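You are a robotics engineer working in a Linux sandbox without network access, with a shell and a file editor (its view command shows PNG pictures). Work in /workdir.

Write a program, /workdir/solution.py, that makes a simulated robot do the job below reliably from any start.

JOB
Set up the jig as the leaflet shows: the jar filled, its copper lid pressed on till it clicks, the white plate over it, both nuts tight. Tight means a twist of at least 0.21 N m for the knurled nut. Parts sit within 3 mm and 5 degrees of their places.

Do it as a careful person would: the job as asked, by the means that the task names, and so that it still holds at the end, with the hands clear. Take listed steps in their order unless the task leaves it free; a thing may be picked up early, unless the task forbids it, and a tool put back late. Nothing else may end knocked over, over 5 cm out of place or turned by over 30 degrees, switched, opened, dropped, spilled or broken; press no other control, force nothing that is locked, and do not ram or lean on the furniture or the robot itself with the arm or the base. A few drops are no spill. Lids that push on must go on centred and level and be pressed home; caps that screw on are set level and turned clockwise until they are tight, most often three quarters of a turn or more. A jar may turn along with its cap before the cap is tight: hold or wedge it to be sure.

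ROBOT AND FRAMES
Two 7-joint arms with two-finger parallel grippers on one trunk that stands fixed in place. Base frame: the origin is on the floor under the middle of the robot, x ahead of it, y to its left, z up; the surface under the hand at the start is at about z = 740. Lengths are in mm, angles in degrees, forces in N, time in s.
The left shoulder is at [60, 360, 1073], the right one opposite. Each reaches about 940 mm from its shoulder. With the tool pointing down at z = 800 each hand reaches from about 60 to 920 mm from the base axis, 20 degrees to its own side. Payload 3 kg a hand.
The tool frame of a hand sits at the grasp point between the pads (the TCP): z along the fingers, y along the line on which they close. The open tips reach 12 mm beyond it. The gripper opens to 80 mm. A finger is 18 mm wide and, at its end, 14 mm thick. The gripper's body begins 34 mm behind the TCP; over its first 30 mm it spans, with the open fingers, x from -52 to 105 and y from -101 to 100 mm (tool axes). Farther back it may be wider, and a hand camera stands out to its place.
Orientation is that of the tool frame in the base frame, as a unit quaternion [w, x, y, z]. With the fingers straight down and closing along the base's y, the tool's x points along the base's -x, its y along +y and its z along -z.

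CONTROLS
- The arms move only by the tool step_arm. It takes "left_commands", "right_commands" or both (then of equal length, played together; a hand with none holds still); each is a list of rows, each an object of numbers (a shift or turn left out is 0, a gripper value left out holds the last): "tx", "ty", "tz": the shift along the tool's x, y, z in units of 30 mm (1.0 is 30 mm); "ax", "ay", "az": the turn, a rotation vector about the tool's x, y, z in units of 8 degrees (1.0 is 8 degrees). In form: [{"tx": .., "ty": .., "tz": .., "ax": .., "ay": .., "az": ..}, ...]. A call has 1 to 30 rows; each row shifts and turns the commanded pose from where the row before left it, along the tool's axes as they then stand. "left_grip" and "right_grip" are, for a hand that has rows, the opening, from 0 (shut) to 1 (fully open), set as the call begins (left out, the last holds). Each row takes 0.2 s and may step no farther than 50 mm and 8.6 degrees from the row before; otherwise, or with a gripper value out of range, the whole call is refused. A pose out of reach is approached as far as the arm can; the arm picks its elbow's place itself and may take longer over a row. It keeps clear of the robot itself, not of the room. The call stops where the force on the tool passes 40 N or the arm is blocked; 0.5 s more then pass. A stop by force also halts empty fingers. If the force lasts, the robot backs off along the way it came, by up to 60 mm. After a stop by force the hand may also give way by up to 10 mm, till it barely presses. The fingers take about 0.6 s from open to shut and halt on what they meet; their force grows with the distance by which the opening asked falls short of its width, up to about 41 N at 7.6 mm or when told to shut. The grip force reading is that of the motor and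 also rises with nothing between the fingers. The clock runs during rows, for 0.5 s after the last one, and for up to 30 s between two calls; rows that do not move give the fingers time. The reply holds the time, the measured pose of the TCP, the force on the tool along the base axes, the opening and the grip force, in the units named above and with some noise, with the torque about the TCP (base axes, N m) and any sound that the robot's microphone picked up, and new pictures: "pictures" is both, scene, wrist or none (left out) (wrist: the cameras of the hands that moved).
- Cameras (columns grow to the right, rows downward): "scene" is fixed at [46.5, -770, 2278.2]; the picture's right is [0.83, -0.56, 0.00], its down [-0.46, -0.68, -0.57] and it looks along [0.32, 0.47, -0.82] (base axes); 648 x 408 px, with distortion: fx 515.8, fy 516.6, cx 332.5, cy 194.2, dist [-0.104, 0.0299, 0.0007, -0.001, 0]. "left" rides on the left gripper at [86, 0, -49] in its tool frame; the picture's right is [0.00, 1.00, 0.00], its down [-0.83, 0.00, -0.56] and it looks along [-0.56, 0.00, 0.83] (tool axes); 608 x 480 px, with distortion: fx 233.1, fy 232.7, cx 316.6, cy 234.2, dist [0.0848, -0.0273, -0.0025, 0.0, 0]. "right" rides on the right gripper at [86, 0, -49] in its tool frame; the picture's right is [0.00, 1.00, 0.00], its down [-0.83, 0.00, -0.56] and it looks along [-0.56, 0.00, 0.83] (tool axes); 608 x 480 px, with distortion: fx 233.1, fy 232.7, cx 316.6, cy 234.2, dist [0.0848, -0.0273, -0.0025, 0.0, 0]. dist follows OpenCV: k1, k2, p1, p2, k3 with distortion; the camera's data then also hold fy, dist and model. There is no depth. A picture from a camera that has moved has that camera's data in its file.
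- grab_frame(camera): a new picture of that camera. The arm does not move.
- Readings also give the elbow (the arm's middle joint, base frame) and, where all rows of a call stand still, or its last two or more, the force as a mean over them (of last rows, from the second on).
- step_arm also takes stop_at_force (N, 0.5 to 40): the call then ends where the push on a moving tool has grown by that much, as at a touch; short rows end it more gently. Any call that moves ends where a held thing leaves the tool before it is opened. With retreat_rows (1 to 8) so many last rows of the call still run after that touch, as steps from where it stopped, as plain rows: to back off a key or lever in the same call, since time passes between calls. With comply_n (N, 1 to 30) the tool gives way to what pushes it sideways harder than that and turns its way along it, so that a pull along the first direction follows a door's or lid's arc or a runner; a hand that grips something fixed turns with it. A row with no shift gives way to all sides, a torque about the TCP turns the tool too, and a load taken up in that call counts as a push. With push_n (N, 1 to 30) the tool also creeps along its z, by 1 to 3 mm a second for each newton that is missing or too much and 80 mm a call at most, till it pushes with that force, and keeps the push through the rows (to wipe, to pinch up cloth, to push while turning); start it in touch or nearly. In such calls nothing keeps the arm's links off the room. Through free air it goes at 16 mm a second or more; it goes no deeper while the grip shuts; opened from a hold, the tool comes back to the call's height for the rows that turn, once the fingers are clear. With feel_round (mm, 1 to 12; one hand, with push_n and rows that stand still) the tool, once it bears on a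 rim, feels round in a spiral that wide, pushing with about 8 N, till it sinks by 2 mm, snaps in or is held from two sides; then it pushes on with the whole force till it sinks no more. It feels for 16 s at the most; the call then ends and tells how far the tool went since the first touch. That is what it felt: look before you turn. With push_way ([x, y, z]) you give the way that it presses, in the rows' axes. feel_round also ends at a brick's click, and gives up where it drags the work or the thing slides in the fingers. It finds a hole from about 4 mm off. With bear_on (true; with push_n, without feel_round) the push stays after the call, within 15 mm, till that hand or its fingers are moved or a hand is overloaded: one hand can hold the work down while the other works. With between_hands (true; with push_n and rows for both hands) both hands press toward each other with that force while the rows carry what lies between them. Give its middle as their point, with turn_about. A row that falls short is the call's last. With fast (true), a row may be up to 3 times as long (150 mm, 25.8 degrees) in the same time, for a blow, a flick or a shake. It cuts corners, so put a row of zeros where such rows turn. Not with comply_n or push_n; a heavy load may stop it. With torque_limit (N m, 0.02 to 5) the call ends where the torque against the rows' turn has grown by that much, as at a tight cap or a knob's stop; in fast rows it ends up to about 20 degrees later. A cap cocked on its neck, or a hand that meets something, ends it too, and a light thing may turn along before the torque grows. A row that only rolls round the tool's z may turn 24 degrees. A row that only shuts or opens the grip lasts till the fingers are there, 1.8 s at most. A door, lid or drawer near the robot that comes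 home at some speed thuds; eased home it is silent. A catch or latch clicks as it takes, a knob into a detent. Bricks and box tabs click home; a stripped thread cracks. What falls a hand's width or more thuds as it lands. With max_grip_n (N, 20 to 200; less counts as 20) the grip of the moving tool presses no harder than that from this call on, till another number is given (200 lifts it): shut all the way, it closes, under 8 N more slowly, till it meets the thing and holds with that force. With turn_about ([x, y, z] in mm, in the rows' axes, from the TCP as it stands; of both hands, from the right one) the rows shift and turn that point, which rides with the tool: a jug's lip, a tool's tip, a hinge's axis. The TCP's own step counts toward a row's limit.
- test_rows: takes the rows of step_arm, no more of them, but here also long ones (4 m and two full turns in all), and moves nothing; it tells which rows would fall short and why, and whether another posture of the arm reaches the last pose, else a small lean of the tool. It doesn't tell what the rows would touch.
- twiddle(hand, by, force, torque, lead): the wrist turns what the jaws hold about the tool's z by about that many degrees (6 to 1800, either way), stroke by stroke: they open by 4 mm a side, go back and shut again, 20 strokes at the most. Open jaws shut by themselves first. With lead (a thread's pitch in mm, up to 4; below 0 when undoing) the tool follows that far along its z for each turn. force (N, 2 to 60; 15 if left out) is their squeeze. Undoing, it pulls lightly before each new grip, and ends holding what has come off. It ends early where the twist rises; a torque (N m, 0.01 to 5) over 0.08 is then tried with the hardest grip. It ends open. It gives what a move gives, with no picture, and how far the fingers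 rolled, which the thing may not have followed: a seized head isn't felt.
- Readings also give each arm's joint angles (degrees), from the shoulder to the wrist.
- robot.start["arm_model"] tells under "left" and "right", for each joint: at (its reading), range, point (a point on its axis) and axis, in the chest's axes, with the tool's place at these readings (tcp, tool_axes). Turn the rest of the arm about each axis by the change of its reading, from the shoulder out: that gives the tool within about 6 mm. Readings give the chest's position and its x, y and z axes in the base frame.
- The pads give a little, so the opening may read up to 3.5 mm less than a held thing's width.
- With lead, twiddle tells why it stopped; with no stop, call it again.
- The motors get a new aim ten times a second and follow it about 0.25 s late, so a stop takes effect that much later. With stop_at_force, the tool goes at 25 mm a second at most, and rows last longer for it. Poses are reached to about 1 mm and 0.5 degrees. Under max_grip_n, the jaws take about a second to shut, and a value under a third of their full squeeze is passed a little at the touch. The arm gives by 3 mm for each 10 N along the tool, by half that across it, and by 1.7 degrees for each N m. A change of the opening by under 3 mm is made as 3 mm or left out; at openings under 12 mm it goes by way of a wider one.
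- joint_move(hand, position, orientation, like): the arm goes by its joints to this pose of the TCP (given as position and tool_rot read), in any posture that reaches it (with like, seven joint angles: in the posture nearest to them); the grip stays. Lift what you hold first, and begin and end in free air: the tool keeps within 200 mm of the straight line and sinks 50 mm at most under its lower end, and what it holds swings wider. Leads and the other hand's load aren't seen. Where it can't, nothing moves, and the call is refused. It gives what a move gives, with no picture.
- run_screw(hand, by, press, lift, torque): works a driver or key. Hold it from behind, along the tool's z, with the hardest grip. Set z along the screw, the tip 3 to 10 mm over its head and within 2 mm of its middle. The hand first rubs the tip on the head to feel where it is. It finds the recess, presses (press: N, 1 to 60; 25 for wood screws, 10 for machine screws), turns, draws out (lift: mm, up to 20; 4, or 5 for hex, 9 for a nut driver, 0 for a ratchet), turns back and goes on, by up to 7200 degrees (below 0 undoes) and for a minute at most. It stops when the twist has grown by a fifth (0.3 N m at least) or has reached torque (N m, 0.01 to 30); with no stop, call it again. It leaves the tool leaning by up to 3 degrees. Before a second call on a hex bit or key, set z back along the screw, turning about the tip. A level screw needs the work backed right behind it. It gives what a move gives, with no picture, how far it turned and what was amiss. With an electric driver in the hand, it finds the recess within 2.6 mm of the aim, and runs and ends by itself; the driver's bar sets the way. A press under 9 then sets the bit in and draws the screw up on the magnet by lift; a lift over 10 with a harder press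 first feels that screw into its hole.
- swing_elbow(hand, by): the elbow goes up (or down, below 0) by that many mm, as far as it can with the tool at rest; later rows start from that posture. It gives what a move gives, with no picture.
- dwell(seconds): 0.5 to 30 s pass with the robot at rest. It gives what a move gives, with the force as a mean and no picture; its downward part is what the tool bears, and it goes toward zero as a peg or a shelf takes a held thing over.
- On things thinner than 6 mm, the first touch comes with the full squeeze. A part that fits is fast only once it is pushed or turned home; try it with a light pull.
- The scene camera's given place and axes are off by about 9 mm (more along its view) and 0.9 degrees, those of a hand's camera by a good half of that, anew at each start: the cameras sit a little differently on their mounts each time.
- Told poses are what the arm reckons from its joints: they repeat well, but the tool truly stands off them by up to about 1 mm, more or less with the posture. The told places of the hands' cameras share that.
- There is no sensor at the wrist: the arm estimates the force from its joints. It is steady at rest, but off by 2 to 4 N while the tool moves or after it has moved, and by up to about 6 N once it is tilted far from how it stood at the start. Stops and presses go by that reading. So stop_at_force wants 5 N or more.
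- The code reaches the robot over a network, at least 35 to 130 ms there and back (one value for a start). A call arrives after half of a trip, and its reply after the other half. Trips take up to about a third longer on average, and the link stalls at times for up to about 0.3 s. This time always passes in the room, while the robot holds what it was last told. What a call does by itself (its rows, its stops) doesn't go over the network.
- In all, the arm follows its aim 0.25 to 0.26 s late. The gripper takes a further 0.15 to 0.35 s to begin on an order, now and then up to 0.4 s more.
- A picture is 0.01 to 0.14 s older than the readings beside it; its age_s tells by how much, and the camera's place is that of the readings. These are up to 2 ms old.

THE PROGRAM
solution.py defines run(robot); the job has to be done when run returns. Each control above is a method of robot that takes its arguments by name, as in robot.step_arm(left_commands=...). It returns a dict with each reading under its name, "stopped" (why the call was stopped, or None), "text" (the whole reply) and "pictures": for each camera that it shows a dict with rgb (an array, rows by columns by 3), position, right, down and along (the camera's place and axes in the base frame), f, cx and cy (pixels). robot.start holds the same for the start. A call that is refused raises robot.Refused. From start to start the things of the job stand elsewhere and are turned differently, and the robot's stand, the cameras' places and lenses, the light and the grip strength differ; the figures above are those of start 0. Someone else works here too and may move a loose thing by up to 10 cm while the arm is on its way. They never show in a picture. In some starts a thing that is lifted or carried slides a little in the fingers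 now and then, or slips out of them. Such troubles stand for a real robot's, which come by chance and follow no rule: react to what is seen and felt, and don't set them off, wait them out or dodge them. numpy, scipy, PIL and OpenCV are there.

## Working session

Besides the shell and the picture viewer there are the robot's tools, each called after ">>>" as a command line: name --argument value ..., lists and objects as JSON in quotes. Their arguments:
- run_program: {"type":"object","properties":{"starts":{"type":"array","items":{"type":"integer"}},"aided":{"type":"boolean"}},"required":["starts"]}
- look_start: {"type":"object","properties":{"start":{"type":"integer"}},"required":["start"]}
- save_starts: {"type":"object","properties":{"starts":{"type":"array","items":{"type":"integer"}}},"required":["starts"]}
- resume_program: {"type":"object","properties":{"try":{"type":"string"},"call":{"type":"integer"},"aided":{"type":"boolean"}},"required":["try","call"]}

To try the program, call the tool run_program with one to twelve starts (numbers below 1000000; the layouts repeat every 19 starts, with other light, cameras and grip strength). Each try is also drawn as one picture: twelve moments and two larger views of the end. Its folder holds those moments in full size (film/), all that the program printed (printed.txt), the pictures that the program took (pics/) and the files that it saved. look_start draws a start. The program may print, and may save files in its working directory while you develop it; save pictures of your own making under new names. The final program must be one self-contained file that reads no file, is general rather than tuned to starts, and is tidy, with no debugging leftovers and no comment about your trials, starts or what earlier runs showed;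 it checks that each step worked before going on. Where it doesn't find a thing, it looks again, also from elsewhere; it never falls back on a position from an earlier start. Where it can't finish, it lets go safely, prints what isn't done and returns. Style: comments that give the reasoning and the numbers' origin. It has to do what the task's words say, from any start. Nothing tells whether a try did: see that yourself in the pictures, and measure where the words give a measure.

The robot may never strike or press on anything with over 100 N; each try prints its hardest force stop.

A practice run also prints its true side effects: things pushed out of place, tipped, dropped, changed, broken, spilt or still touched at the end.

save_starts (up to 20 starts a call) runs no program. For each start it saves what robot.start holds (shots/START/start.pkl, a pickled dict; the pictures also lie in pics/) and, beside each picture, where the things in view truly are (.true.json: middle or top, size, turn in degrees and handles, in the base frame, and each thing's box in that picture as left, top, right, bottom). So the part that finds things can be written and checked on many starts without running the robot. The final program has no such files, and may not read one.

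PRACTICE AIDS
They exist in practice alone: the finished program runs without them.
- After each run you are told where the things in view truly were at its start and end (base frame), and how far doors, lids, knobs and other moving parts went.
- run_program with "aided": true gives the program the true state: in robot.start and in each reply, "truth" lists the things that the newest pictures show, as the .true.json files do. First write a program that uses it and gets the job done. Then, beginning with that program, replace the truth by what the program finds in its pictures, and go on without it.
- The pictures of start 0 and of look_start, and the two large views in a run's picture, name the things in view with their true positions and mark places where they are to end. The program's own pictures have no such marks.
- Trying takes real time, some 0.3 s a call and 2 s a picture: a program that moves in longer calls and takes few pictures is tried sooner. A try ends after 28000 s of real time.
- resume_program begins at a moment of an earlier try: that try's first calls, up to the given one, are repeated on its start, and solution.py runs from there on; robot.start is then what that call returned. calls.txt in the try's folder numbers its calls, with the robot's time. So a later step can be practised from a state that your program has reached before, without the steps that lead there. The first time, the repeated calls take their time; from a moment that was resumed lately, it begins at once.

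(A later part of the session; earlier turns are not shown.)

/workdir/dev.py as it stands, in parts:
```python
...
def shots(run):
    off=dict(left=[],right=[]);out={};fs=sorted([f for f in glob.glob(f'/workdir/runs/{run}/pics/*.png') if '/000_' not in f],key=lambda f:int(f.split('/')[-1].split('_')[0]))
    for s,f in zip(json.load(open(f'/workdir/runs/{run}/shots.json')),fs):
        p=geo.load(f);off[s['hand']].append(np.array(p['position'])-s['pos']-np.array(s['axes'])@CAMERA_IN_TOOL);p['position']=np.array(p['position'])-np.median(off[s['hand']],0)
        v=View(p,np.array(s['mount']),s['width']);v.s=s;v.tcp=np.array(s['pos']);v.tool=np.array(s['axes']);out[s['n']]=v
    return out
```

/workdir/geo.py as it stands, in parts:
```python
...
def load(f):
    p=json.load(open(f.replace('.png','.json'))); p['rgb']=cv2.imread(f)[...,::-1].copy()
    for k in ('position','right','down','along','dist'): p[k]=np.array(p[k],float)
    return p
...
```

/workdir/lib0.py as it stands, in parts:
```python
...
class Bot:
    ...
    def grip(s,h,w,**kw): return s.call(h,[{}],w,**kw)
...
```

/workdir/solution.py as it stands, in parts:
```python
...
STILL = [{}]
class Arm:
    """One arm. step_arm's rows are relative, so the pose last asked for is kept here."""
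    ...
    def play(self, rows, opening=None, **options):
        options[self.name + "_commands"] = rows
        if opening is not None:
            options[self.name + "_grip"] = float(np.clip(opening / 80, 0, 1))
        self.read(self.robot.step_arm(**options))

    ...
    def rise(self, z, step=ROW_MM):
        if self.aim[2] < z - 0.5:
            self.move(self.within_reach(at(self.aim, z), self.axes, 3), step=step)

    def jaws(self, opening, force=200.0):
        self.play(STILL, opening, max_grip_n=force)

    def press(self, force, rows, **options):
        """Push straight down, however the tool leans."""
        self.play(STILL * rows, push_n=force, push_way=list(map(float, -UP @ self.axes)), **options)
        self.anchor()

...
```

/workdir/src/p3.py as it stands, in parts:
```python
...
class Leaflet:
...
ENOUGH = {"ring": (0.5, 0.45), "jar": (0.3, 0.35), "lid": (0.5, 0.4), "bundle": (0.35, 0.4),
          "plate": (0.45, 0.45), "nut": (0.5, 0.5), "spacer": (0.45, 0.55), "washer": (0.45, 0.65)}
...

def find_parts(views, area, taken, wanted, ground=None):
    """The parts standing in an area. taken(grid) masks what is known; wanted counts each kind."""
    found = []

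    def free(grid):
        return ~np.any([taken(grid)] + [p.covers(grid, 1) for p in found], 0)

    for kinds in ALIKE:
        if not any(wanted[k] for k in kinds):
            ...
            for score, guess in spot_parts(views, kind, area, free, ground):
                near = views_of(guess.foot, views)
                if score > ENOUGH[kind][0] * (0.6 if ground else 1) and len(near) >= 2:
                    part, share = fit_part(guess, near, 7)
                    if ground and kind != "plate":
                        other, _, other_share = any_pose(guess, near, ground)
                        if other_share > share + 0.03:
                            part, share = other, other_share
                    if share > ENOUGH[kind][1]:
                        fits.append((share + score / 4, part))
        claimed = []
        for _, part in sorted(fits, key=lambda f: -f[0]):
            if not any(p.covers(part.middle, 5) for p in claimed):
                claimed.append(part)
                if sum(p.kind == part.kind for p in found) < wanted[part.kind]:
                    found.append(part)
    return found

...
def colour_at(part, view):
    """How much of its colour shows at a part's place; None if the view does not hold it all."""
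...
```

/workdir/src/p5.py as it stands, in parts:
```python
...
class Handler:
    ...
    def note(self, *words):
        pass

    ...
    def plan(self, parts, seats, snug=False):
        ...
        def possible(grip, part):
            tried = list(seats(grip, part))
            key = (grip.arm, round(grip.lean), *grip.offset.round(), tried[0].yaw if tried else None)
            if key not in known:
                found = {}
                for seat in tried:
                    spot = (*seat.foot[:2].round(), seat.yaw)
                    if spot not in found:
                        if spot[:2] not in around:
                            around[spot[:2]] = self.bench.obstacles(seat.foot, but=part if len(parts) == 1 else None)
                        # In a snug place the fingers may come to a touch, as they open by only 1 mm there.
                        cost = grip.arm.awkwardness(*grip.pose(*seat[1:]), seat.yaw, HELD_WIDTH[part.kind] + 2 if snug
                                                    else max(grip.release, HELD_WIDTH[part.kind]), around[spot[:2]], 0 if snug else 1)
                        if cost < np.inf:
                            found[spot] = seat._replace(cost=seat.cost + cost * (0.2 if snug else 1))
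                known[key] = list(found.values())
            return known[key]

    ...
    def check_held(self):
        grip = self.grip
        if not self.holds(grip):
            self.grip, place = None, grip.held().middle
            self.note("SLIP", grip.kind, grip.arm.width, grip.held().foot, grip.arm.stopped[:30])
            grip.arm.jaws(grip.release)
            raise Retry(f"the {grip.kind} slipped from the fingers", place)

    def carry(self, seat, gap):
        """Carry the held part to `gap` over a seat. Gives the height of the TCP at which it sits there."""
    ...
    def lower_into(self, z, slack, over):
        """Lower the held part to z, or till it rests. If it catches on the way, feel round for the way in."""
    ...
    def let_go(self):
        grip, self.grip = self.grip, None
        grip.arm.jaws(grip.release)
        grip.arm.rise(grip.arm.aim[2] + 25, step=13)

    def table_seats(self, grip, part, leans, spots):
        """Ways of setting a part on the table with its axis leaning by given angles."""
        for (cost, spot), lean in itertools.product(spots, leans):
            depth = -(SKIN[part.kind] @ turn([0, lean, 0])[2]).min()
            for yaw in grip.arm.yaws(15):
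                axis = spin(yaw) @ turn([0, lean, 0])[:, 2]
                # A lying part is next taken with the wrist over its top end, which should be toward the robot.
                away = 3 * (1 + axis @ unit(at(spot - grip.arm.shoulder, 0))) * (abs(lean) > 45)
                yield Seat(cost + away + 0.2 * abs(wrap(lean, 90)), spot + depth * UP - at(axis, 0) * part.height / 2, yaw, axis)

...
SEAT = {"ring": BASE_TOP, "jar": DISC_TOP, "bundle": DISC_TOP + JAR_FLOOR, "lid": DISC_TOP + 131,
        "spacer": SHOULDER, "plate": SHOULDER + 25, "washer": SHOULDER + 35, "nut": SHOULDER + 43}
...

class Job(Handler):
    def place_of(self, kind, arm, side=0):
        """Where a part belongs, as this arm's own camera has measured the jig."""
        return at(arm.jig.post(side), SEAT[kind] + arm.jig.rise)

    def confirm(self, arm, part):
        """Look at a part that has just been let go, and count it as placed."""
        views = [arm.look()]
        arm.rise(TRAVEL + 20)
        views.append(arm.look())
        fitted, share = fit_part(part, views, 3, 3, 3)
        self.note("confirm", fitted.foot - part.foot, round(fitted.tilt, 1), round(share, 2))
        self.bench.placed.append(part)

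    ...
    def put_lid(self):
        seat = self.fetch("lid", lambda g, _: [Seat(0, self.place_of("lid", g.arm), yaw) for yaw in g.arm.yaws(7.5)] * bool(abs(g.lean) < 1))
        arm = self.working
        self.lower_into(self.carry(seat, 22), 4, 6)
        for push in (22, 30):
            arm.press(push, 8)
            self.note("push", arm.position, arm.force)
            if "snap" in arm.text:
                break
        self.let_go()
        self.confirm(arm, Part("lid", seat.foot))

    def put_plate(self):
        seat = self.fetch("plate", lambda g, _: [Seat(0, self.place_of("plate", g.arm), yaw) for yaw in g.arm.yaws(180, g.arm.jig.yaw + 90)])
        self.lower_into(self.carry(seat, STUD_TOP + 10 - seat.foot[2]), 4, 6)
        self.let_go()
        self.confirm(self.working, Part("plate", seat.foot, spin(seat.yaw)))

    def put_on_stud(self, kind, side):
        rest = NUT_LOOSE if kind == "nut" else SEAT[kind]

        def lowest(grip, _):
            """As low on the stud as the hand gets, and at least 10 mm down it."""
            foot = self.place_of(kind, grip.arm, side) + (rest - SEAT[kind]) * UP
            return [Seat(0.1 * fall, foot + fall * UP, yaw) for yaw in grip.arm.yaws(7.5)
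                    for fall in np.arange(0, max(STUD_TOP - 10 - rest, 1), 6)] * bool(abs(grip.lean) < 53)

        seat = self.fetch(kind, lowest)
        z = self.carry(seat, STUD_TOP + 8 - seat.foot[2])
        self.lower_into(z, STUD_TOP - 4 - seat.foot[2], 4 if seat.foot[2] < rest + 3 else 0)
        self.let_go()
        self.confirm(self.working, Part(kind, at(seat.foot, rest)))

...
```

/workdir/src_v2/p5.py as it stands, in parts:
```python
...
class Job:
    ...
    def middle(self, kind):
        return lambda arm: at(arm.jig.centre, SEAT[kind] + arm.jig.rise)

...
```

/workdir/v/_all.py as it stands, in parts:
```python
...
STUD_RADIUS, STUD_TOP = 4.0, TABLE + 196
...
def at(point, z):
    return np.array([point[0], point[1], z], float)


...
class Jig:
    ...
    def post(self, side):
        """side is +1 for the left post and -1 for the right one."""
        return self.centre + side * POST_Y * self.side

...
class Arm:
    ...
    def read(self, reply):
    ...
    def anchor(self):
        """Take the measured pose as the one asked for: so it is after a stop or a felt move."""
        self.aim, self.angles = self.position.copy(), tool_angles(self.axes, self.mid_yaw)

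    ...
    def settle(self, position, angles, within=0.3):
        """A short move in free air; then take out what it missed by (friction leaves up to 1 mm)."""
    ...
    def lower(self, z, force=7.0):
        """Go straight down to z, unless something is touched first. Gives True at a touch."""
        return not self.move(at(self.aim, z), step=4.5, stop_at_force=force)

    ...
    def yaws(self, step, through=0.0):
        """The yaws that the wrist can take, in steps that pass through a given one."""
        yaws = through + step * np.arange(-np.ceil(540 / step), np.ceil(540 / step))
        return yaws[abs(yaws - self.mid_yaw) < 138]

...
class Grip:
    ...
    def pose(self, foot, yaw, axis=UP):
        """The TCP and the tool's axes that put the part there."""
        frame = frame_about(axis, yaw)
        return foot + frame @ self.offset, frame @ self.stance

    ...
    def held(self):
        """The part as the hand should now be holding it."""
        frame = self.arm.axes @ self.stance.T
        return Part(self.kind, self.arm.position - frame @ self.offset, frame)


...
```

```bash
cd /workdir; python - <<'E'
import json
for r in ('020_start13','020_start9','020_start3'):
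    last=None;o=[]
    for s in json.load(open(f'runs/{r}/shots.json')):
        for t in s['truth']:
            if 'jar' in t[0] and (t[1],t[2])!=last: last=(t[1],t[2]); o.append(f"{s['n']}:{t[1][:2]}{t[2]}")
    print(r,*o)
E
sed -n 158,168p runs/020_start13/calls.txt | cut -c1-400; grep -n "lid\|felt\|push\|touch" runs/020_start9/log.txt | head -30 | cut -c1-200
```

```text
020_start13 3:[804.0, 281.0]-49.0 74:[738.0, 51.0]-88.0 81:[739.0, 50.0]-88.0 101:[741.0, 52.0]-90.0 121:[738.0, 51.0]-90.0 141:[741.0, 49.0]-89.0 165:[742.0, 51.0]-80.0
020_start9 3:[810.0, 281.0]-65.0 84:[739.0, 50.0]-89.0 89:[740.0, 48.0]-89.0 115:[741.0, 51.0]-90.0 141:[739.0, 50.0]-90.0 167:[740.0, 47.0]-90.0 186:[742.0, 51.0]-85.0
020_start3 3:[791.0, 254.0]-91.0 111:[738.0, 50.0]-88.0 117:[740.0, 49.0]-88.0 141:[741.0, 51.0]-89.0 167:[740.0, 51.0]-90.0 189:[742.0, 49.0]-88.0 212:[742.0, 51.0]-90.0
158 225.4 s step_arm
159 226.1 s step_arm
160 227.7 s step_arm
161 245.4 s step_arm
162 247.6 s step_arm
163 248.7 s step_arm
164 249.7 s step_arm
165 249.7 s grab_frame
166 250.7 s step_arm
167 250.7 s grab_frame
168 264.1 s step_arm
9:61 touch [678.6  50.2 769.2] 0.1 [ 0.3 -0.1 -0.5]
20:86 touch [688.2  35.9 890.8] 1.8 [-1.3 -0.2  0.4]
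30:112 touch -2.6
40:138 touch -0.8
50:164 touch -0.3
53:169 == the lid
54:169 plan lid at (636, 270) tilt 0 cost 5.0 left yaw -38 lean 0 [ 0.   0.  15.3] [740.   49.5 886.7] -38 [0. 0. 1.]
60:181 touch [740.5  50.2 910.6] 8.7 [2.  1.8 0.7]
61:      182 ['the left tool went since the first touch: [0.5, 0.4, 0.0]']
62:182 felt [740.6  49.7 903.1] 1.2
64:183 push [741.5  49.2 902. ] [-2.6  2.1 21.4]
74:211 touch [739.3 -47.6 953.9] 46.9 [-0.7 -1.1  0.9]
75:      212 ['the right tool went since the first touch: [0.0, 1.7, -53.0]', 'stopped in row 3 (right hand): it sank and bears again, or is held from two sides']
76:212 felt [739.3 -45.6 900.6] -6.4
86:241 touch [740.3 145.7 907.9] -0.2 [ 0.5 -0.2  0.4]
96:263 touch [739.5  48.8 916.6] 0.2 [2.8 0.9 1.7]
106:284 touch [739.7 -46.1 924.4] 0.3 [1.5 0.1 0.3]
116:305 touch [739.1 145.9 950. ] 23.8 [1.9 1.1 0.2]
117:      306 ['the right tool went since the first touch: [0.3, -1.4, -23.1]', 'stopped in row 3 (right hand): it sank and bears again, or is held from two sides']
118:306 felt [739.4 144.6 926.8] 0.6
128:328 touch [739.5 -46.3 950.1] 7.6 [ 0.8 -1.1  0.5]
129:      329 ['the right tool went since the first touch: [1.1, 1.2, -7.5]', 'stopped in row 3 (right hand): it sank and bears again, or is held from two sides']
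130:329 felt [740.5 -45.  942.4] -0.1
140:349 touch [739.  145.9 950.3] 8.0 [1.  1.4 0.2]
141:      350 ['the right tool went since the first touch: [0.1, 0.1, 0.0]', 'stopped in row 3 (right hand): it sank and bears again, or is held from two sides']
142:350 felt [739.7 144.3 942.6] 0.3
```

```bash
cd /workdir; cat src/p*.py > solution.py; cat >> solution.py <<'E'

def run(robot):
    np.set_printoptions(suppress=True, precision=1)
    arm=Arm(robot,'left')
    def s(t): print(t,arm.position,arm.force,arm.width,[l[:150] for l in arm.text.split('\n') if not l.startswith(('time_s','left_','right_','chest','left joints','right joints'))])
    s('start')
    arm.press(10,5); s('press10')
    arm.play(STILL*2); s('still')
    arm.press(22,8); s('press22')
    arm.play(STILL*2); s('still')
    arm.play(STILL*2); s('still')
    arm.jaws(50); s('open')
    arm.rise(arm.aim[2]+25); s('up')
E
```

```text
(no output)
```

>>> resume_program --try "020_start13" --call 160 --aided true

```text
start 13: the program ran to its end; ended at 236 s after 7 calls; force stops 0; side effects: none; picture: runs/021_start13/film.png
truly, at the start (base frame, mm): nest ring middle [800.0, -178.0, 749.0], turned -104.0 degrees; sample jar middle [804.0, 281.0, 811.0], turned -49.0 degrees; white hold-down plate middle [603.0, -184.0, 759.0], turned -91.0 degrees; sample bundle middle [582.0, 429.0, 795.0], turned -148.0 degrees; sample bundle middle [666.0, 427.0, 795.0], turned -85.0 degrees; sample bundle middle [751.0, 436.0, 795.0], turned -75.0 degrees; black spacer middle [687.0, -138.0, 752.0], turned -61.0 degrees; thick washer middle [676.0, -242.0, 744.0], turned -93.0 degrees; black spacer middle [665.0, -180.0, 752.0], turned -85.0 degrees; thick washer middle [822.0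, -330.0, 744.0], turned -74.0 degrees; copper sample lid middle [635.0, 312.0, 747.0], turned -101.0 degrees; knurled nut middle [770.0, -322.0, 748.0], turned -67.0 degrees; knurled nut middle [887.0, -310.0, 748.0], turned -77.0 degrees; plate rest middle [603.0, -184.0, 747.0], turned -91.0 degrees
truly, at the end (base frame, mm): nest ring middle [741.0, 50.0, 761.0], turned -104.0 degrees; sample jar middle [743.0, 51.0, 827.0], turned -88.0 degrees; white hold-down plate middle [603.0, -184.0, 759.0], turned -91.0 degrees; sample bundle middle [742.0, 27.0, 815.0], turned -71.0 degrees; sample bundle middle [720.0, 67.0, 815.0], turned -85.0 degrees; sample bundle middle [765.0, 66.0, 815.0], turned -98.0 degrees; black spacer middle [687.0, -138.0, 752.0], turned -61.0 degrees; thick washer middle [676.0, -242.0, 744.0], turned -93.0 degrees; black spacer middle [665.0, -180.0, 752.0], turned -85.0 degrees; thick washer middle [822.0, -330.0, 744.0], turned -74.0 degrees; copper sample lid middle [743.0, 51.0, 894.0], turned -101.0 degrees; knurled nut middle [770.0, -322.0, 748.0], turned -67.0 degrees; knurled nut middle [887.0, -310.0, 748.0], turned -77.0 degrees; plate rest middle [603.0, -184.0, 747.0], turned -91.0 degrees; leaflet middle [1074.0, 84.0, 873.0], turned -108.0 degrees
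start [737.7  49.9 909.9] [ 0.3 -0.9  1.9] 71.1 ["stopped in row 5 (left hand): the force on the tool changed by as much as was asked; the commanded pose now lies on the row's line, as far along as th"]
press10 [739.   49.7 901.8] [-1.6 -0.2  5.7] 71.1 []
still [739.   49.6 901.8] [-1.2 -0.2  5.8] 71.1 []
press22 [739.4  49.5 900.3] [-3.9  1.9 21.7] 71.1 ['heard: snap']
still [739.5  49.3 900.2] [-3.3  1.7 21.4] 71.1 []
still [739.6  49.2 900.2] [-3.   1.3 21.3] 71.1 []
open [739.6  48.  899.9] [-2.9 -0.8 21.3] 50.9 []
up [738.5  50.4 910.9] [-2.1 -0.7  1.4] 49.9 []
```

```bash
cd /workdir; python - <<'E'
p=open('/workdir/src/p5.py').read()
p=p.replace('''            tried = list(seats(grip, part))
            key = (grip.arm, round(grip.lean), *grip.offset.round(), tried[0].yaw if tried else None)
            if key not in known:
                found = {}
                for seat in tried:''','''            key = (grip.arm, round(grip.lean), *grip.offset.round(), part.kind == "jar" and grip.yaw)
            if key not in known:
                found = {}
                for seat in seats(grip, part):''')
p=p.replace('''for yaw in grip.arm.yaws(7.5)
                    for fall in np.arange(0, max(STUD_TOP - 10 - rest, 1), 6)]''','''for yaw in grip.arm.yaws(15)
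                    for fall in {"spacer": (12, 24, 36, 48), "washer": (0, 6, 13), "nut": (0,)}[kind]]''')
p=p.replace('''        self.lower_into(self.carry(seat, 22), 4, 6)
        for push in (22, 30):
            arm.press(push, 8)
            self.note("push", arm.position, arm.force)
            if "snap" in arm.text:
                break
        self.let_go()
''','''        z = self.carry(seat, 22)
        arm.lower(z - 6)
        self.check_held()
        # Its tapered plug finds the way by itself, as the jar can shift a little. Feeling round would turn the jar.
        arm.press(10, 5)
        self.note("push", arm.position, round(arm.position[2] - z, 1), arm.force)
        if arm.position[2] > z + 5:
            self.lower_into(z, 5, 6)
        for push in (22, 30):
            arm.press(push, 8)
            self.note("push", arm.position, arm.force)
            if "snap" in arm.text:
                break
        # The push bends the arm and drags the jar aside: ease off, and bring the jar back to the middle.
        arm.press(3, 10)
        self.note("ease", arm.position, arm.force)
        arm.settle(at(self.grip.pose(*seat[1:])[0], arm.aim[2]), np.array([seat.yaw, 0, 0]), 0.6)
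        self.note("centre", arm.position, arm.force)
        self.let_go()
''')
p=p.replace('''self.lower_into(self.carry(seat, STUD_TOP + 10 - seat.foot[2]), 4, 6)''','''self.lower_into(self.carry(seat, STUD_TOP + 10 - seat.foot[2]), 15, 6)''')
p=p.replace('''        self.lower_into(z, STUD_TOP - 4 - seat.foot[2], 4 if seat.foot[2] < rest + 3 else 0)
''','''        self.lower_into(z, STUD_TOP - 4 - seat.foot[2], 4 if seat.foot[2] < rest + 3 else 0)
        self.studs[self.working, side] = self.grip.held().foot
''')
p=p.replace('''        """Where a part belongs, as this arm's own camera has measured the jig."""
        return at(arm.jig.post(side), SEAT[kind] + arm.jig.rise)''','''        """Where a part belongs, as this arm has felt it or its own camera has measured it."""
        return at(self.studs.get((arm, side), arm.jig.post(side)), SEAT[kind] + arm.jig.rise)''')
p=p.replace('''class Job(Handler):
''','''class Job(Handler):
    def __init__(self, robot):
        super().__init__(robot)
        self.studs = {}

''')
p=p.replace('''        self.note("confirm", fitted.foot - part.foot, round(fitted.tilt, 1), round(share, 2))''','''        self.note("confirm", part.kind, fitted.foot - part.foot, round(fitted.tilt, 1), round(share, 2), [np.round(colour_at(fitted, v) or -1, 2) for v in views])''')
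p=p.replace('''        grip.arm.rise(grip.arm.aim[2] + 25, step=13)
''','''        grip.arm.rise(grip.arm.aim[2] + 25, step=13)
        grip.arm.anchor()       # a push leaves the pose asked for deeper than the one measured
''')
open('/workdir/src/p5.py','w').write(p)
p=open('/workdir/src/p3.py').read()
p=p.replace('''def find_parts(views, area, taken, wanted, ground=None):''','''def find_parts(views, area, taken, wanted, ground=None):''')
p=p.replace('''                    if share > ENOUGH[kind][1]:
''','''                    if share > ENOUGH[kind][1] and free(part.middle[None])[0]:
''')
open('/workdir/src/p3.py','w').write(p)
E
sh build.sh; python t11.py 0 | tail -8
```

```text
   lid c5 l y-38>-38 l0 f0 rows15/9 top1 t1.3+0.3
   spacer c12 r y90>90 l10 f12 rows14/8 top2 t22.7+0.1
   spacer c11 r y98>30 l28 f12 rows31/11 top4 t13.4+0.1
   plate c2 l y-87>-90 l0 f0 rows17/12 top4 t0.0+0.4
   washer c0 r y45>45 l0 f0 rows15/10 top4 t0.5+0.2
   washer c4 r y30>30 l18 f0 rows29/10 top2 t0.6+0.2
   nut c1 r y30>30 l0 f8 rows18/11 top2 t0.3+0.2
   nut c4 r y30>30 l18 f8 rows34/13 top4 t0.5+0.2
```

>>> run_program --starts '[0,1,2,4,5,6,7,8,10,11,12,14]' --aided true

```text
start 0: the program ran to its end; ended at 932 s after 565 calls; force stops 0; side effects: none; picture: runs/022_start0/film.png
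truly, at the start (base frame, mm): nest ring middle [847.0, -197.0, 749.0], turned -87.0 degrees; sample jar middle [804.0, 288.0, 811.0], turned -93.0 degrees; white hold-down plate middle [623.0, -185.0, 759.0], turned -87.0 degrees; sample bundle middle [593.0, 373.0, 795.0], turned -76.0 degrees; sample bundle middle [672.0, 378.0, 795.0], turned -93.0 degrees; sample bundle middle [798.0, 405.0, 795.0], turned -75.0 degrees; black spacer middle [795.0, -95.0, 752.0], turned -103.0 degrees; thick washer middle [739.0, -190.0, 744.0], turned -121.0 degrees; black spacer middle [755.0, -94.0, 752.0], turned -112.0 degrees; thick washer middle [719.0, -311.0, 744.0], turned -70.0 degrees; copper sample lid middle [598.0, 219.0, 747.0], turned -93.0 degrees; knurled nut middle [771.0, -340.0, 748.0], turned -84.0 degrees; knurled nut middle [823.0, -324.0, 748.0], turned -81.0 degrees; plate rest middle [623.0, -185.0, 747.0], turned -87.0 degrees
truly, at the end (base frame, mm): nest ring middle [739.0, 50.0, 761.0], turned -97.0 degrees; sample jar middle [738.0, 51.0, 827.0], turned -87.0 degrees; white hold-down plate middle [740.0, 50.0, 907.0], turned -90.0 degrees; sample bundle middle [716.0, 67.0, 815.0], turned -78.0 degrees; sample bundle middle [760.0, 69.0, 815.0], turned -119.0 degrees; sample bundle middle [739.0, 28.0, 815.0], turned 67.0 degrees; black spacer middle [674.0, -146.0, 750.0], turned -164.0 degrees; thick washer middle [740.0, 145.0, 917.0], turned -104.0 degrees; copper sample lid middle [738.0, 51.0, 894.0], turned -95.0 degrees; knurled nut middle [733.0, -61.0, 929.0], turned -74.0 degrees; knurled nut middle [639.0, -401.0, 754.0], turned -89.0 degrees; plate rest middle [623.0, -185.0, 747.0], turned -87.0 degrees
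284 the right washer: the washer slipped from the fingers; looking again
312 the right washer: the washer did not go in; looking again
366 the left washer: the right arm was stopped (out of reach); looking again
396 the left washer: the right arm was stopped (out of reach); looking again
426 the left washer: the right arm was stopped (out of reach); looking again
458 the left washer: the right arm was stopped (out of reach); looking again
565 
  File "solution.py", line 1472, in fetch
    raise Failed(f"no {kind} was found")
<run_path>.Failed: no nut was found

start 1: the program ran to its end; ended at 969 s after 371 calls; force stops 0; side effects: none; picture: runs/022_start1/film.png
truly, at the start (base frame, mm): nest ring middle [810.0, -155.0, 749.0], turned -86.0 degrees; sample jar middle [801.0, 234.0, 811.0], turned -65.0 degrees; white hold-down plate middle [597.0, -220.0, 759.0], turned -79.0 degrees; sample bundle middle [631.0, 399.0, 795.0], turned -124.0 degrees; sample bundle middle [715.0, 376.0, 795.0], turned -60.0 degrees; sample bundle middle [922.0, 371.0, 795.0], turned -25.0 degrees; black spacer middle [652.0, -16.0, 752.0], turned -77.0 degrees; thick washer middle [683.0, -289.0, 744.0], turned -87.0 degrees; black spacer middle [708.0, -120.0, 752.0], turned -92.0 degrees; thick washer middle [704.0, -355.0, 744.0], turned -60.0 degrees; copper sample lid middle [634.0, 245.0, 747.0], turned -97.0 degrees; knurled nut middle [741.0, -300.0, 748.0], turned -55.0 degrees; knurled nut middle [894.0, -308.0, 748.0], turned -90.0 degrees; plate rest middle [597.0, -220.0, 747.0], turned -79.0 degrees
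truly, at the end (base frame, mm): nest ring middle [740.0, 51.0, 761.0], turned -84.0 degrees; sample jar middle [738.0, 51.0, 827.0], turned -84.0 degrees; white hold-down plate middle [740.0, 50.0, 907.0], turned -90.0 degrees; sample bundle middle [739.0, 28.0, 815.0], turned -124.0 degrees; sample bundle middle [717.0, 69.0, 815.0], turned -61.0 degrees; sample bundle middle [762.0, 70.0, 815.0], turned 23.0 degrees; black spacer middle [740.0, 145.0, 890.0], turned -77.0 degrees; thick washer middle [740.0, -45.0, 916.0], turned -78.0 degrees; black spacer middle [740.0, -45.0, 890.0], turned -92.0 degrees; thick washer middle [739.0, 145.0, 916.0], turned -60.0 degrees; copper sample lid middle [738.0, 51.0, 894.0], turned -96.0 degrees; knurled nut middle [740.0, -45.0, 929.0], turned -81.0 degrees; knurled nut middle [740.0, 145.0, 929.0], turned -119.0 degrees; plate rest middle [597.0, -220.0, 747.0], turned -79.0 degrees

start 2: the program ran to its end; ended at 678 s after 430 calls; force stops 0; side effects: none; picture: runs/022_start2/film.png
truly, at the start (base frame, mm): nest ring middle [828.0, -162.0, 749.0], turned -99.0 degrees; sample jar middle [797.0, 249.0, 811.0], turned -75.0 degrees; white hold-down plate middle [577.0, -127.0, 759.0], turned -87.0 degrees; sample bundle middle [621.0, 377.0, 795.0], turned -92.0 degrees; sample bundle middle [641.0, 447.0, 795.0], turned -86.0 degrees; sample bundle middle [718.0, 457.0, 795.0], turned -27.0 degrees; black spacer middle [650.0, -78.0, 752.0], turned -102.0 degrees; thick washer middle [655.0, -257.0, 744.0], turned -108.0 degrees; black spacer middle [712.0, -127.0, 752.0], turned -58.0 degrees; thick washer middle [811.0, -306.0, 744.0], turned -86.0 degrees; copper sample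 lid middle [606.0, 211.0, 747.0], turned -94.0 degrees; knurled nut middle [735.0, -326.0, 748.0], turned -84.0 degrees; knurled nut middle [857.0, -311.0, 748.0], turned -80.0 degrees; plate rest middle [577.0, -127.0, 747.0], turned -87.0 degrees
truly, at the end (base frame, mm): nest ring middle [740.0, 51.0, 761.0], turned -99.0 degrees; sample jar middle [738.0, 51.0, 827.0], turned -91.0 degrees; white hold-down plate middle [740.0, 50.0, 907.0], turned -90.0 degrees; sample bundle middle [763.0, 68.0, 815.0], turned -114.0 degrees; sample bundle middle [719.0, 68.0, 815.0], turned -76.0 degrees; sample bundle middle [739.0, 27.0, 815.0], turned 50.0 degrees; black spacer middle [740.0, 145.0, 890.0], turned -107.0 degrees; thick washer middle [739.0, -45.0, 916.0], turned -107.0 degrees; thick washer middle [740.0, 146.0, 916.0], turned -80.0 degrees; copper sample lid middle [738.0, 51.0, 894.0], turned -95.0 degrees; knurled nut middle [654.0, -319.0, 754.0], turned -63.0 degrees; knurled nut middle [740.0, -45.0, 936.0], turned -84.0 degrees; plate rest middle [577.0, -127.0, 747.0], turned -87.0 degrees
73 the jar: the jar at (797, 249) is not where it was; looking again
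138 bundle 2: the bundle slipped from the fingers; looking again
396 the left nut: the nut slipped from the fingers; looking again
430 
  File "solution.py", line 1472, in fetch
    raise Failed(f"no {kind} was found")
<run_path>.Failed: no nut was found

start 4: the program ran to its end; ended at 327 s after 225 calls; force stops 0; side effects: none; picture: runs/022_start4/film.png
truly, at the start (base frame, mm): nest ring middle [829.0, -141.0, 749.0], turned -109.0 degrees; sample jar middle [814.0, 287.0, 811.0], turned -78.0 degrees; white hold-down plate middle [603.0, -188.0, 759.0], turned -87.0 degrees; sample bundle middle [631.0, 460.0, 795.0], turned -101.0 degrees; sample bundle middle [708.0, 466.0, 795.0], turned -87.0 degrees; sample bundle middle [817.0, 430.0, 795.0], turned -25.0 degrees; black spacer middle [651.0, -25.0, 752.0], turned -70.0 degrees; thick washer middle [736.0, -267.0, 744.0], turned -80.0 degrees; black spacer middle [669.0, -159.0, 752.0], turned -89.0 degrees; thick washer middle [687.0, -259.0, 744.0], turned -93.0 degrees; copper sample lid middle [647.0, 327.0, 747.0], turned -61.0 degrees; knurled nut middle [881.0, -288.0, 748.0], turned -99.0 degrees; knurled nut middle [804.0, -273.0, 748.0], turned -59.0 degrees; plate rest middle [603.0, -188.0, 747.0], turned -87.0 degrees
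truly, at the end (base frame, mm): nest ring middle [740.0, 50.0, 761.0], turned -108.0 degrees; sample jar middle [739.0, 51.0, 827.0], turned -90.0 degrees; white hold-down plate middle [603.0, -188.0, 759.0], turned -87.0 degrees; sample bundle middle [718.0, 70.0, 815.0], turned -110.0 degrees; sample bundle middle [674.0, 420.0, 762.0], turned -72.0 degrees; sample bundle middle [762.0, 69.0, 815.0], turned -48.0 degrees; black spacer middle [651.0, -25.0, 752.0], turned -70.0 degrees; thick washer middle [736.0, -267.0, 744.0], turned -80.0 degrees; black spacer middle [669.0, -159.0, 752.0], turned -89.0 degrees; thick washer middle [687.0, -259.0, 744.0], turned -93.0 degrees; copper sample lid middle [647.0, 327.0, 747.0], turned -61.0 degrees; knurled nut middle [881.0, -288.0, 748.0], turned -99.0 degrees; knurled nut middle [804.0, -273.0, 748.0], turned -59.0 degrees; plate rest middle [603.0, -188.0, 747.0], turned -87.0 degrees
87 the jar: the jar did not go in; looking again
173 bundle 2: the bundle slipped from the fingers; looking again
216 bundle 3: the bundle slipped from the fingers; looking again
225 ise Failed(f"the hand cannot get at the {parts[0]}")
<run_path>.Failed: the hand cannot get at the bundle at (675, 420)

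start 5: the program ran to its end; ended at 931 s after 384 calls; force stops 0; side effects: none; picture: runs/022_start5/film.png
truly, at the start (base frame, mm): nest ring middle [809.0, -205.0, 749.0], turned -88.0 degrees; sample jar middle [794.0, 259.0, 811.0], turned -68.0 degrees; white hold-down plate middle [615.0, -253.0, 759.0], turned -89.0 degrees; sample bundle middle [594.0, 379.0, 795.0], turned -130.0 degrees; sample bundle middle [679.0, 434.0, 795.0], turned -70.0 degrees; sample bundle middle [840.0, 394.0, 795.0], turned -59.0 degrees; black spacer middle [614.0, -95.0, 752.0], turned -91.0 degrees; thick washer middle [703.0, -244.0, 744.0], turned -75.0 degrees; black spacer middle [683.0, -158.0, 752.0], turned -78.0 degrees; thick washer middle [696.0, -334.0, 744.0], turned -95.0 degrees; copper sample lid middle [621.0, 214.0, 747.0], turned -75.0 degrees; knurled nut middle [749.0, -349.0, 748.0], turned -104.0 degrees; knurled nut middle [933.0, -261.0, 748.0], turned -113.0 degrees; plate rest middle [615.0, -253.0, 747.0], turned -89.0 degrees
truly, at the end (base frame, mm): nest ring middle [739.0, 50.0, 761.0], turned -100.0 degrees; sample jar middle [738.0, 49.0, 827.0], turned -92.0 degrees; white hold-down plate middle [740.0, 51.0, 907.0], turned -90.0 degrees; sample bundle middle [715.0, 66.0, 815.0], turned -135.0 degrees; sample bundle middle [742.0, 21.0, 815.0], turned -71.0 degrees; sample bundle middle [759.0, 67.0, 815.0], turned -85.0 degrees; thick washer middle [740.0, -45.0, 916.0], turned -75.0 degrees; black spacer middle [740.0, -44.0, 890.0], turned -79.0 degrees; thick washer middle [740.0, 145.0, 916.0], turned -96.0 degrees; copper sample lid middle [738.0, 49.0, 894.0], turned -74.0 degrees; knurled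 nut middle [740.0, -45.0, 929.0], turned -127.0 degrees; knurled nut middle [740.0, 145.0, 929.0], turned -148.0 degrees; plate rest middle [615.0, -253.0, 747.0], turned -89.0 degrees

start 6: the program ran to its end; ended at 398 s after 239 calls; force stops 0; side effects: jig bundle on the floor; picture: runs/022_start6/film.png
truly, at the start (base frame, mm): nest ring middle [797.0, -173.0, 749.0], turned -82.0 degrees; sample jar middle [806.0, 258.0, 811.0], turned -53.0 degrees; white hold-down plate middle [600.0, -182.0, 759.0], turned -93.0 degrees; sample bundle middle [607.0, 441.0, 795.0], turned -86.0 degrees; sample bundle middle [707.0, 401.0, 795.0], turned -92.0 degrees; sample bundle middle [884.0, 424.0, 795.0], turned -79.0 degrees; black spacer middle [677.0, -149.0, 752.0], turned -120.0 degrees; thick washer middle [665.0, -283.0, 744.0], turned -79.0 degrees; black spacer middle [695.0, -228.0, 752.0], turned -91.0 degrees; thick washer middle [779.0, -363.0, 744.0], turned -85.0 degrees; copper sample lid middle [648.0, 303.0, 747.0], turned -92.0 degrees; knurled nut middle [756.0, -311.0, 748.0], turned -84.0 degrees; knurled nut middle [847.0, -347.0, 748.0], turned -79.0 degrees; plate rest middle [600.0, -182.0, 747.0], turned -93.0 degrees
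truly, at the end (base frame, mm): nest ring middle [741.0, 50.0, 761.0], turned -80.0 degrees; sample jar middle [739.0, 51.0, 827.0], turned -91.0 degrees; white hold-down plate middle [600.0, -182.0, 759.0], turned -93.0 degrees; sample bundle middle [719.0, 69.0, 815.0], turned -98.0 degrees; sample bundle middle [762.0, 69.0, 815.0], turned -79.0 degrees; black spacer middle [677.0, -149.0, 752.0], turned -120.0 degrees; thick washer middle [665.0, -283.0, 744.0], turned -79.0 degrees; black spacer middle [695.0, -228.0, 752.0], turned -91.0 degrees; thick washer middle [779.0, -363.0, 744.0], turned -85.0 degrees; copper sample lid middle [649.0, 301.0, 747.0], turned -91.0 degrees; knurled nut middle [756.0, -311.0, 748.0], turned -84.0 degrees; knurled nut middle [847.0, -347.0, 748.0], turned -79.0 degrees; plate rest middle [600.0, -182.0, 747.0], turned -93.0 degrees
148 bundle 3: the bundle slipped from the fingers; looking again
239 File "solution.py", line 1472, in fetch
    raise Failed(f"no {kind} was found")
<run_path>.Failed: no bundle was found

start 7: the program ran to its end; ended at 1138 s after 379 calls; force stops 0; side effects: none; picture: runs/022_start7/film.png
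truly, at the start (base frame, mm): nest ring middle [837.0, -175.0, 749.0], turned -101.0 degrees; sample jar middle [838.0, 274.0, 811.0], turned -114.0 degrees; white hold-down plate middle [588.0, -194.0, 759.0], turned -84.0 degrees; sample bundle middle [609.0, 387.0, 795.0], turned -147.0 degrees; sample bundle middle [698.0, 463.0, 795.0], turned -68.0 degrees; sample bundle middle [835.0, 440.0, 795.0], turned -83.0 degrees; black spacer middle [651.0, -28.0, 752.0], turned -105.0 degrees; thick washer middle [712.0, -253.0, 744.0], turned -126.0 degrees; black spacer middle [666.0, -161.0, 752.0], turned -109.0 degrees; thick washer middle [638.0, -370.0, 744.0], turned -102.0 degrees; copper sample lid middle [609.0, 200.0, 747.0], turned -80.0 degrees; knurled nut middle [745.0, -341.0, 748.0], turned -76.0 degrees; knurled nut middle [892.0, -290.0, 748.0], turned -79.0 degrees; plate rest middle [588.0, -194.0, 747.0], turned -84.0 degrees
truly, at the end (base frame, mm): nest ring middle [739.0, 50.0, 761.0], turned -109.0 degrees; sample jar middle [738.0, 49.0, 827.0], turned -88.0 degrees; white hold-down plate middle [740.0, 51.0, 907.0], turned -90.0 degrees; sample bundle middle [716.0, 65.0, 815.0], turned -148.0 degrees; sample bundle middle [741.0, 24.0, 815.0], turned -66.0 degrees; sample bundle middle [762.0, 67.0, 815.0], turned -97.0 degrees; thick washer middle [740.0, -45.0, 916.0], turned -126.0 degrees; black spacer middle [741.0, -45.0, 890.0], turned -110.0 degrees; thick washer middle [740.0, 145.0, 916.0], turned -102.0 degrees; copper sample lid middle [738.0, 49.0, 894.0], turned -80.0 degrees; knurled nut middle [740.0, -45.0, 929.0], turned -99.0 degrees; knurled nut middle [740.0, 145.0, 929.0], turned -106.0 degrees; plate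 rest middle [588.0, -194.0, 747.0], turned -84.0 degrees

start 8: the program ran to its end; ended at 469 s after 315 calls; force stops 0; side effects: none; picture: runs/022_start8/film.png
truly, at the start (base frame, mm): nest ring middle [815.0, -188.0, 749.0], turned -70.0 degrees; sample jar middle [846.0, 270.0, 811.0], turned -89.0 degrees; white hold-down plate middle [617.0, -132.0, 759.0], turned -84.0 degrees; sample bundle middle [621.0, 414.0, 795.0], turned -77.0 degrees; sample bundle middle [698.0, 400.0, 795.0], turned -105.0 degrees; sample bundle middle [884.0, 428.0, 795.0], turned -51.0 degrees; black spacer middle [699.0, -145.0, 752.0], turned -95.0 degrees; thick washer middle [603.0, -283.0, 744.0], turned -93.0 degrees; black spacer middle [698.0, -193.0, 752.0], turned -84.0 degrees; thick washer middle [588.0, -328.0, 744.0], turned -71.0 degrees; copper sample lid middle [619.0, 217.0, 747.0], turned -98.0 degrees; knurled nut middle [748.0, -339.0, 748.0], turned -77.0 degrees; knurled nut middle [888.0, -329.0, 748.0], turned -87.0 degrees; plate rest middle [617.0, -132.0, 747.0], turned -84.0 degrees
truly, at the end (base frame, mm): nest ring middle [739.0, 50.0, 761.0], turned -69.0 degrees; sample jar middle [738.0, 49.0, 827.0], turned -91.0 degrees; white hold-down plate middle [739.0, 51.0, 907.0], turned -90.0 degrees; sample bundle middle [739.0, 26.0, 815.0], turned 4.0 degrees; sample bundle middle [715.0, 67.0, 815.0], turned -109.0 degrees; sample bundle middle [760.0, 69.0, 815.0], turned -47.0 degrees; black spacer middle [740.0, 146.0, 890.0], turned -148.0 degrees; thick washer middle [603.0, -283.0, 744.0], turned -93.0 degrees; black spacer middle [740.0, -45.0, 890.0], turned -85.0 degrees; thick washer middle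 [588.0, -328.0, 744.0], turned -71.0 degrees; copper sample lid middle [738.0, 49.0, 894.0], turned -98.0 degrees; knurled nut middle [748.0, -339.0, 748.0], turned -77.0 degrees; knurled nut middle [888.0, -329.0, 748.0], turned -87.0 degrees; plate rest middle [617.0, -132.0, 747.0], turned -84.0 degrees; leaflet middle [1071.0, -8.0, 873.0], turned -82.0 degrees
200 the right spacer: the spacer slipped from the fingers; looking again
227 the right spacer: the spacer did not go in; looking again
315 se Failed(f"the hand cannot get at the {parts[0]}")
<run_path>.Failed: the hand cannot get at the washer at (587, -327)

start 10: the program ran to its end; ended at 1107 s after 376 calls; force stops 0; side effects: none; picture: runs/022_start10/film.png
truly, at the start (base frame, mm): nest ring middle [804.0, -165.0, 749.0], turned -104.0 degrees; sample jar middle [826.0, 238.0, 811.0], turned -81.0 degrees; white hold-down plate middle [613.0, -169.0, 759.0], turned -80.0 degrees; sample bundle middle [637.0, 386.0, 795.0], turned -98.0 degrees; sample bundle middle [716.0, 382.0, 795.0], turned -111.0 degrees; sample bundle middle [900.0, 402.0, 795.0], turned -86.0 degrees; black spacer middle [695.0, -104.0, 752.0], turned -98.0 degrees; thick washer middle [727.0, -278.0, 744.0], turned -91.0 degrees; black spacer middle [694.0, -216.0, 752.0], turned -96.0 degrees; thick washer middle [685.0, -333.0, 744.0], turned -85.0 degrees; copper sample lid middle [677.0, 264.0, 747.0], turned -95.0 degrees; knurled nut middle [753.0, -341.0, 748.0], turned -77.0 degrees; knurled nut middle [893.0, -308.0, 748.0], turned -95.0 degrees
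truly, at the end (base frame, mm): nest ring middle [739.0, 50.0, 761.0], turned -105.0 degrees; sample jar middle [738.0, 49.0, 827.0], turned -91.0 degrees; white hold-down plate middle [740.0, 50.0, 907.0], turned -90.0 degrees; sample bundle middle [737.0, 25.0, 815.0], turned -22.0 degrees; sample bundle middle [714.0, 66.0, 815.0], turned -121.0 degrees; sample bundle middle [757.0, 67.0, 815.0], turned -67.0 degrees; thick washer middle [740.0, -46.0, 916.0], turned -90.0 degrees; black spacer middle [740.0, -45.0, 890.0], turned -94.0 degrees; thick washer middle [740.0, 146.0, 916.0], turned -85.0 degrees; copper sample lid middle [738.0, 49.0, 894.0], turned -97.0 degrees; knurled nut middle [740.0, -45.0, 929.0], turned -96.0 degrees; knurled nut middle [740.0, 145.0, 929.0], turned -121.0 degrees; plate rest middle [613.0, -169.0, 747.0], turned -80.0 degrees

start 11: the program ran to its end; ended at 998 s after 608 calls; force stops 2, the hardest at 40 N; side effects: jig washer is still touched; picture: runs/022_start11/film.png
truly, at the start (base frame, mm): nest ring middle [800.0, -180.0, 749.0], turned -76.0 degrees; sample jar middle [818.0, 253.0, 811.0], turned -47.0 degrees; white hold-down plate middle [585.0, -198.0, 759.0], turned -94.0 degrees; sample bundle middle [606.0, 381.0, 795.0], turned -88.0 degrees; sample bundle middle [698.0, 425.0, 795.0], turned -100.0 degrees; sample bundle middle [790.0, 437.0, 795.0], turned -34.0 degrees; black spacer middle [557.0, -39.0, 752.0], turned -86.0 degrees; thick washer middle [668.0, -263.0, 744.0], turned -121.0 degrees; black spacer middle [686.0, -163.0, 752.0], turned -59.0 degrees; thick washer middle [658.0, -314.0, 744.0], turned -119.0 degrees; copper sample lid middle [652.0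, 250.0, 747.0], turned -82.0 degrees; knurled nut middle [770.0, -298.0, 748.0], turned -96.0 degrees; knurled nut middle [779.0, -362.0, 748.0], turned -112.0 degrees; plate rest middle [585.0, -198.0, 747.0], turned -94.0 degrees
truly, at the end (base frame, mm): nest ring middle [740.0, 50.0, 761.0], turned -76.0 degrees; sample jar middle [740.0, 50.0, 827.0], turned -88.0 degrees; white hold-down plate middle [740.0, 50.0, 907.0], turned -90.0 degrees; sample bundle middle [720.0, 67.0, 815.0], turned -102.0 degrees; sample bundle middle [741.0, 27.0, 815.0], turned 103.0 degrees; thick washer middle [739.0, -52.0, 951.0], turned -135.0 degrees; thick washer middle [658.0, -314.0, 744.0], turned -119.0 degrees; copper sample lid middle [740.0, 50.0, 894.0], turned -82.0 degrees; knurled nut middle [770.0, -298.0, 748.0], turned -96.0 degrees; knurled nut middle [779.0, -362.0, 748.0], turned -112.0 degrees; plate rest middle [585.0, -198.0, 747.0], turned -94.0 degrees; leaflet middle [1061.0, -33.0, 873.0], turned -104.0 degrees
193 the right spacer: the spacer at (686, -163) is not where it was; looking again
214 the right spacer: the spacer slipped from the fingers; looking again
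235 the right spacer: the spacer slipped from the fingers; looking again
282 the left spacer: the spacer slipped from the fingers; looking again
353 the right washer: the jaws missed the washer at (670, -264); looking again
377 the right washer: the washer slipped from the fingers; looking again
398 the right washer: the right arm was stopped (out of reach); looking again
425 the right washer: the right arm was stopped (out of reach); looking again
453 the right washer: the right arm was stopped (out of reach); looking again
481 the right washer: the right arm was stopped (out of reach); looking again
512 the right washer: the right arm was stopped (out of reach); looking again
542 the right washer: the right arm was stopped (out of reach); looking again
574 the right washer: the right arm was stopped (out of reach); looking again
608 the right washer: the right arm was stopped (out of reach); looking again
608 ine 1635, in attempt
    raise Failed("it went wrong again and again")
<run_path>.Failed: it went wrong again and again

start 12: the program ran to its end; ended at 1013 s after 411 calls; force stops 1, the hardest at 40 N; side effects: none; picture: runs/022_start12/film.png
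truly, at the start (base frame, mm): nest ring middle [912.0, -180.0, 749.0], turned -105.0 degrees; sample jar middle [805.0, 259.0, 811.0], turned -65.0 degrees; white hold-down plate middle [587.0, -247.0, 759.0], turned -92.0 degrees; sample bundle middle [575.0, 439.0, 795.0], turned -97.0 degrees; sample bundle middle [663.0, 422.0, 795.0], turned -110.0 degrees; sample bundle middle [847.0, 383.0, 795.0], turned -57.0 degrees; black spacer middle [737.0, -178.0, 752.0], turned -88.0 degrees; thick washer middle [684.0, -244.0, 744.0], turned -99.0 degrees; black spacer middle [743.0, -126.0, 752.0], turned -100.0 degrees; thick washer middle [678.0, -358.0, 744.0], turned -105.0 degrees; copper sample lid middle [624.0, 213.0, 747.0], turned -87.0 degrees; knurled nut middle [748.0, -229.0, 748.0], turned -122.0 degrees; knurled nut middle [762.0, -307.0, 748.0], turned -112.0 degrees; plate rest middle [587.0, -247.0, 747.0], turned -92.0 degrees
truly, at the end (base frame, mm): nest ring middle [739.0, 50.0, 761.0], turned -113.0 degrees; sample jar middle [738.0, 51.0, 827.0], turned -91.0 degrees; white hold-down plate middle [741.0, 51.0, 907.0], turned -90.0 degrees; sample bundle middle [742.0, 26.0, 815.0], turned -20.0 degrees; sample bundle middle [718.0, 70.0, 815.0], turned -110.0 degrees; sample bundle middle [761.0, 69.0, 815.0], turned -74.0 degrees; thick washer middle [740.0, -45.0, 916.0], turned -100.0 degrees; black spacer middle [740.0, -45.0, 890.0], turned -99.0 degrees; thick washer middle [740.0, 145.0, 916.0], turned -108.0 degrees; copper sample lid middle [738.0, 51.0, 894.0], turned -84.0 degrees; knurled nut middle [740.0, -45.0, 929.0], turned -150.0 degrees; knurled nut middle [740.0, 145.0, 929.0], turned -138.0 degrees; plate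 rest middle [587.0, -247.0, 747.0], turned -92.0 degrees
101 bundle 1: the bundle slipped from the fingers; looking again
309 the left washer: the washer at (678, -358) is not where it was; looking again

start 14: the program ran to its end; ended at 842 s after 358 calls; force stops 0; side effects: none; picture: runs/022_start14/film.png
truly, at the start (base frame, mm): nest ring middle [889.0, -194.0, 749.0], turned -72.0 degrees; sample jar middle [834.0, 281.0, 811.0], turned -95.0 degrees; white hold-down plate middle [579.0, -177.0, 759.0], turned -96.0 degrees; sample bundle middle [641.0, 408.0, 795.0], turned -92.0 degrees; sample bundle middle [715.0, 426.0, 795.0], turned -93.0 degrees; sample bundle middle [810.0, 440.0, 795.0], turned -43.0 degrees; black spacer middle [704.0, -141.0, 752.0], turned -106.0 degrees; thick washer middle [714.0, -255.0, 744.0], turned -100.0 degrees; black spacer middle [649.0, -141.0, 752.0], turned -100.0 degrees; thick washer middle [646.0, -353.0, 744.0], turned -73.0 degrees; copper sample lid middle [680.0, 298.0, 747.0], turned -79.0 degrees; knurled nut middle [733.0, -196.0, 748.0], turned -114.0 degrees; knurled nut middle [861.0, -332.0, 748.0], turned -103.0 degrees; plate rest middle [579.0, -177.0, 747.0], turned -96.0 degrees
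truly, at the end (base frame, mm): nest ring middle [740.0, 50.0, 761.0], turned -71.0 degrees; sample jar middle [739.0, 51.0, 827.0], turned -92.0 degrees; white hold-down plate middle [740.0, 51.0, 907.0], turned -90.0 degrees; sample bundle middle [762.0, 67.0, 815.0], turned -114.0 degrees; sample bundle middle [717.0, 70.0, 815.0], turned -98.0 degrees; sample bundle middle [739.0, 26.0, 815.0], turned -47.0 degrees; black spacer middle [740.0, -44.0, 890.0], turned -107.0 degrees; thick washer middle [740.0, -45.0, 916.0], turned -100.0 degrees; thick washer middle [740.0, 146.0, 916.0], turned -73.0 degrees; copper sample lid middle [739.0, 51.0, 894.0], turned -79.0 degrees; knurled nut middle [740.0, -45.0, 929.0], turned -140.0 degrees; knurled nut middle [740.0, 145.0, 929.0], turned -128.0 degrees; plate rest middle [579.0, -177.0, 747.0], turned -96.0 degrees
```

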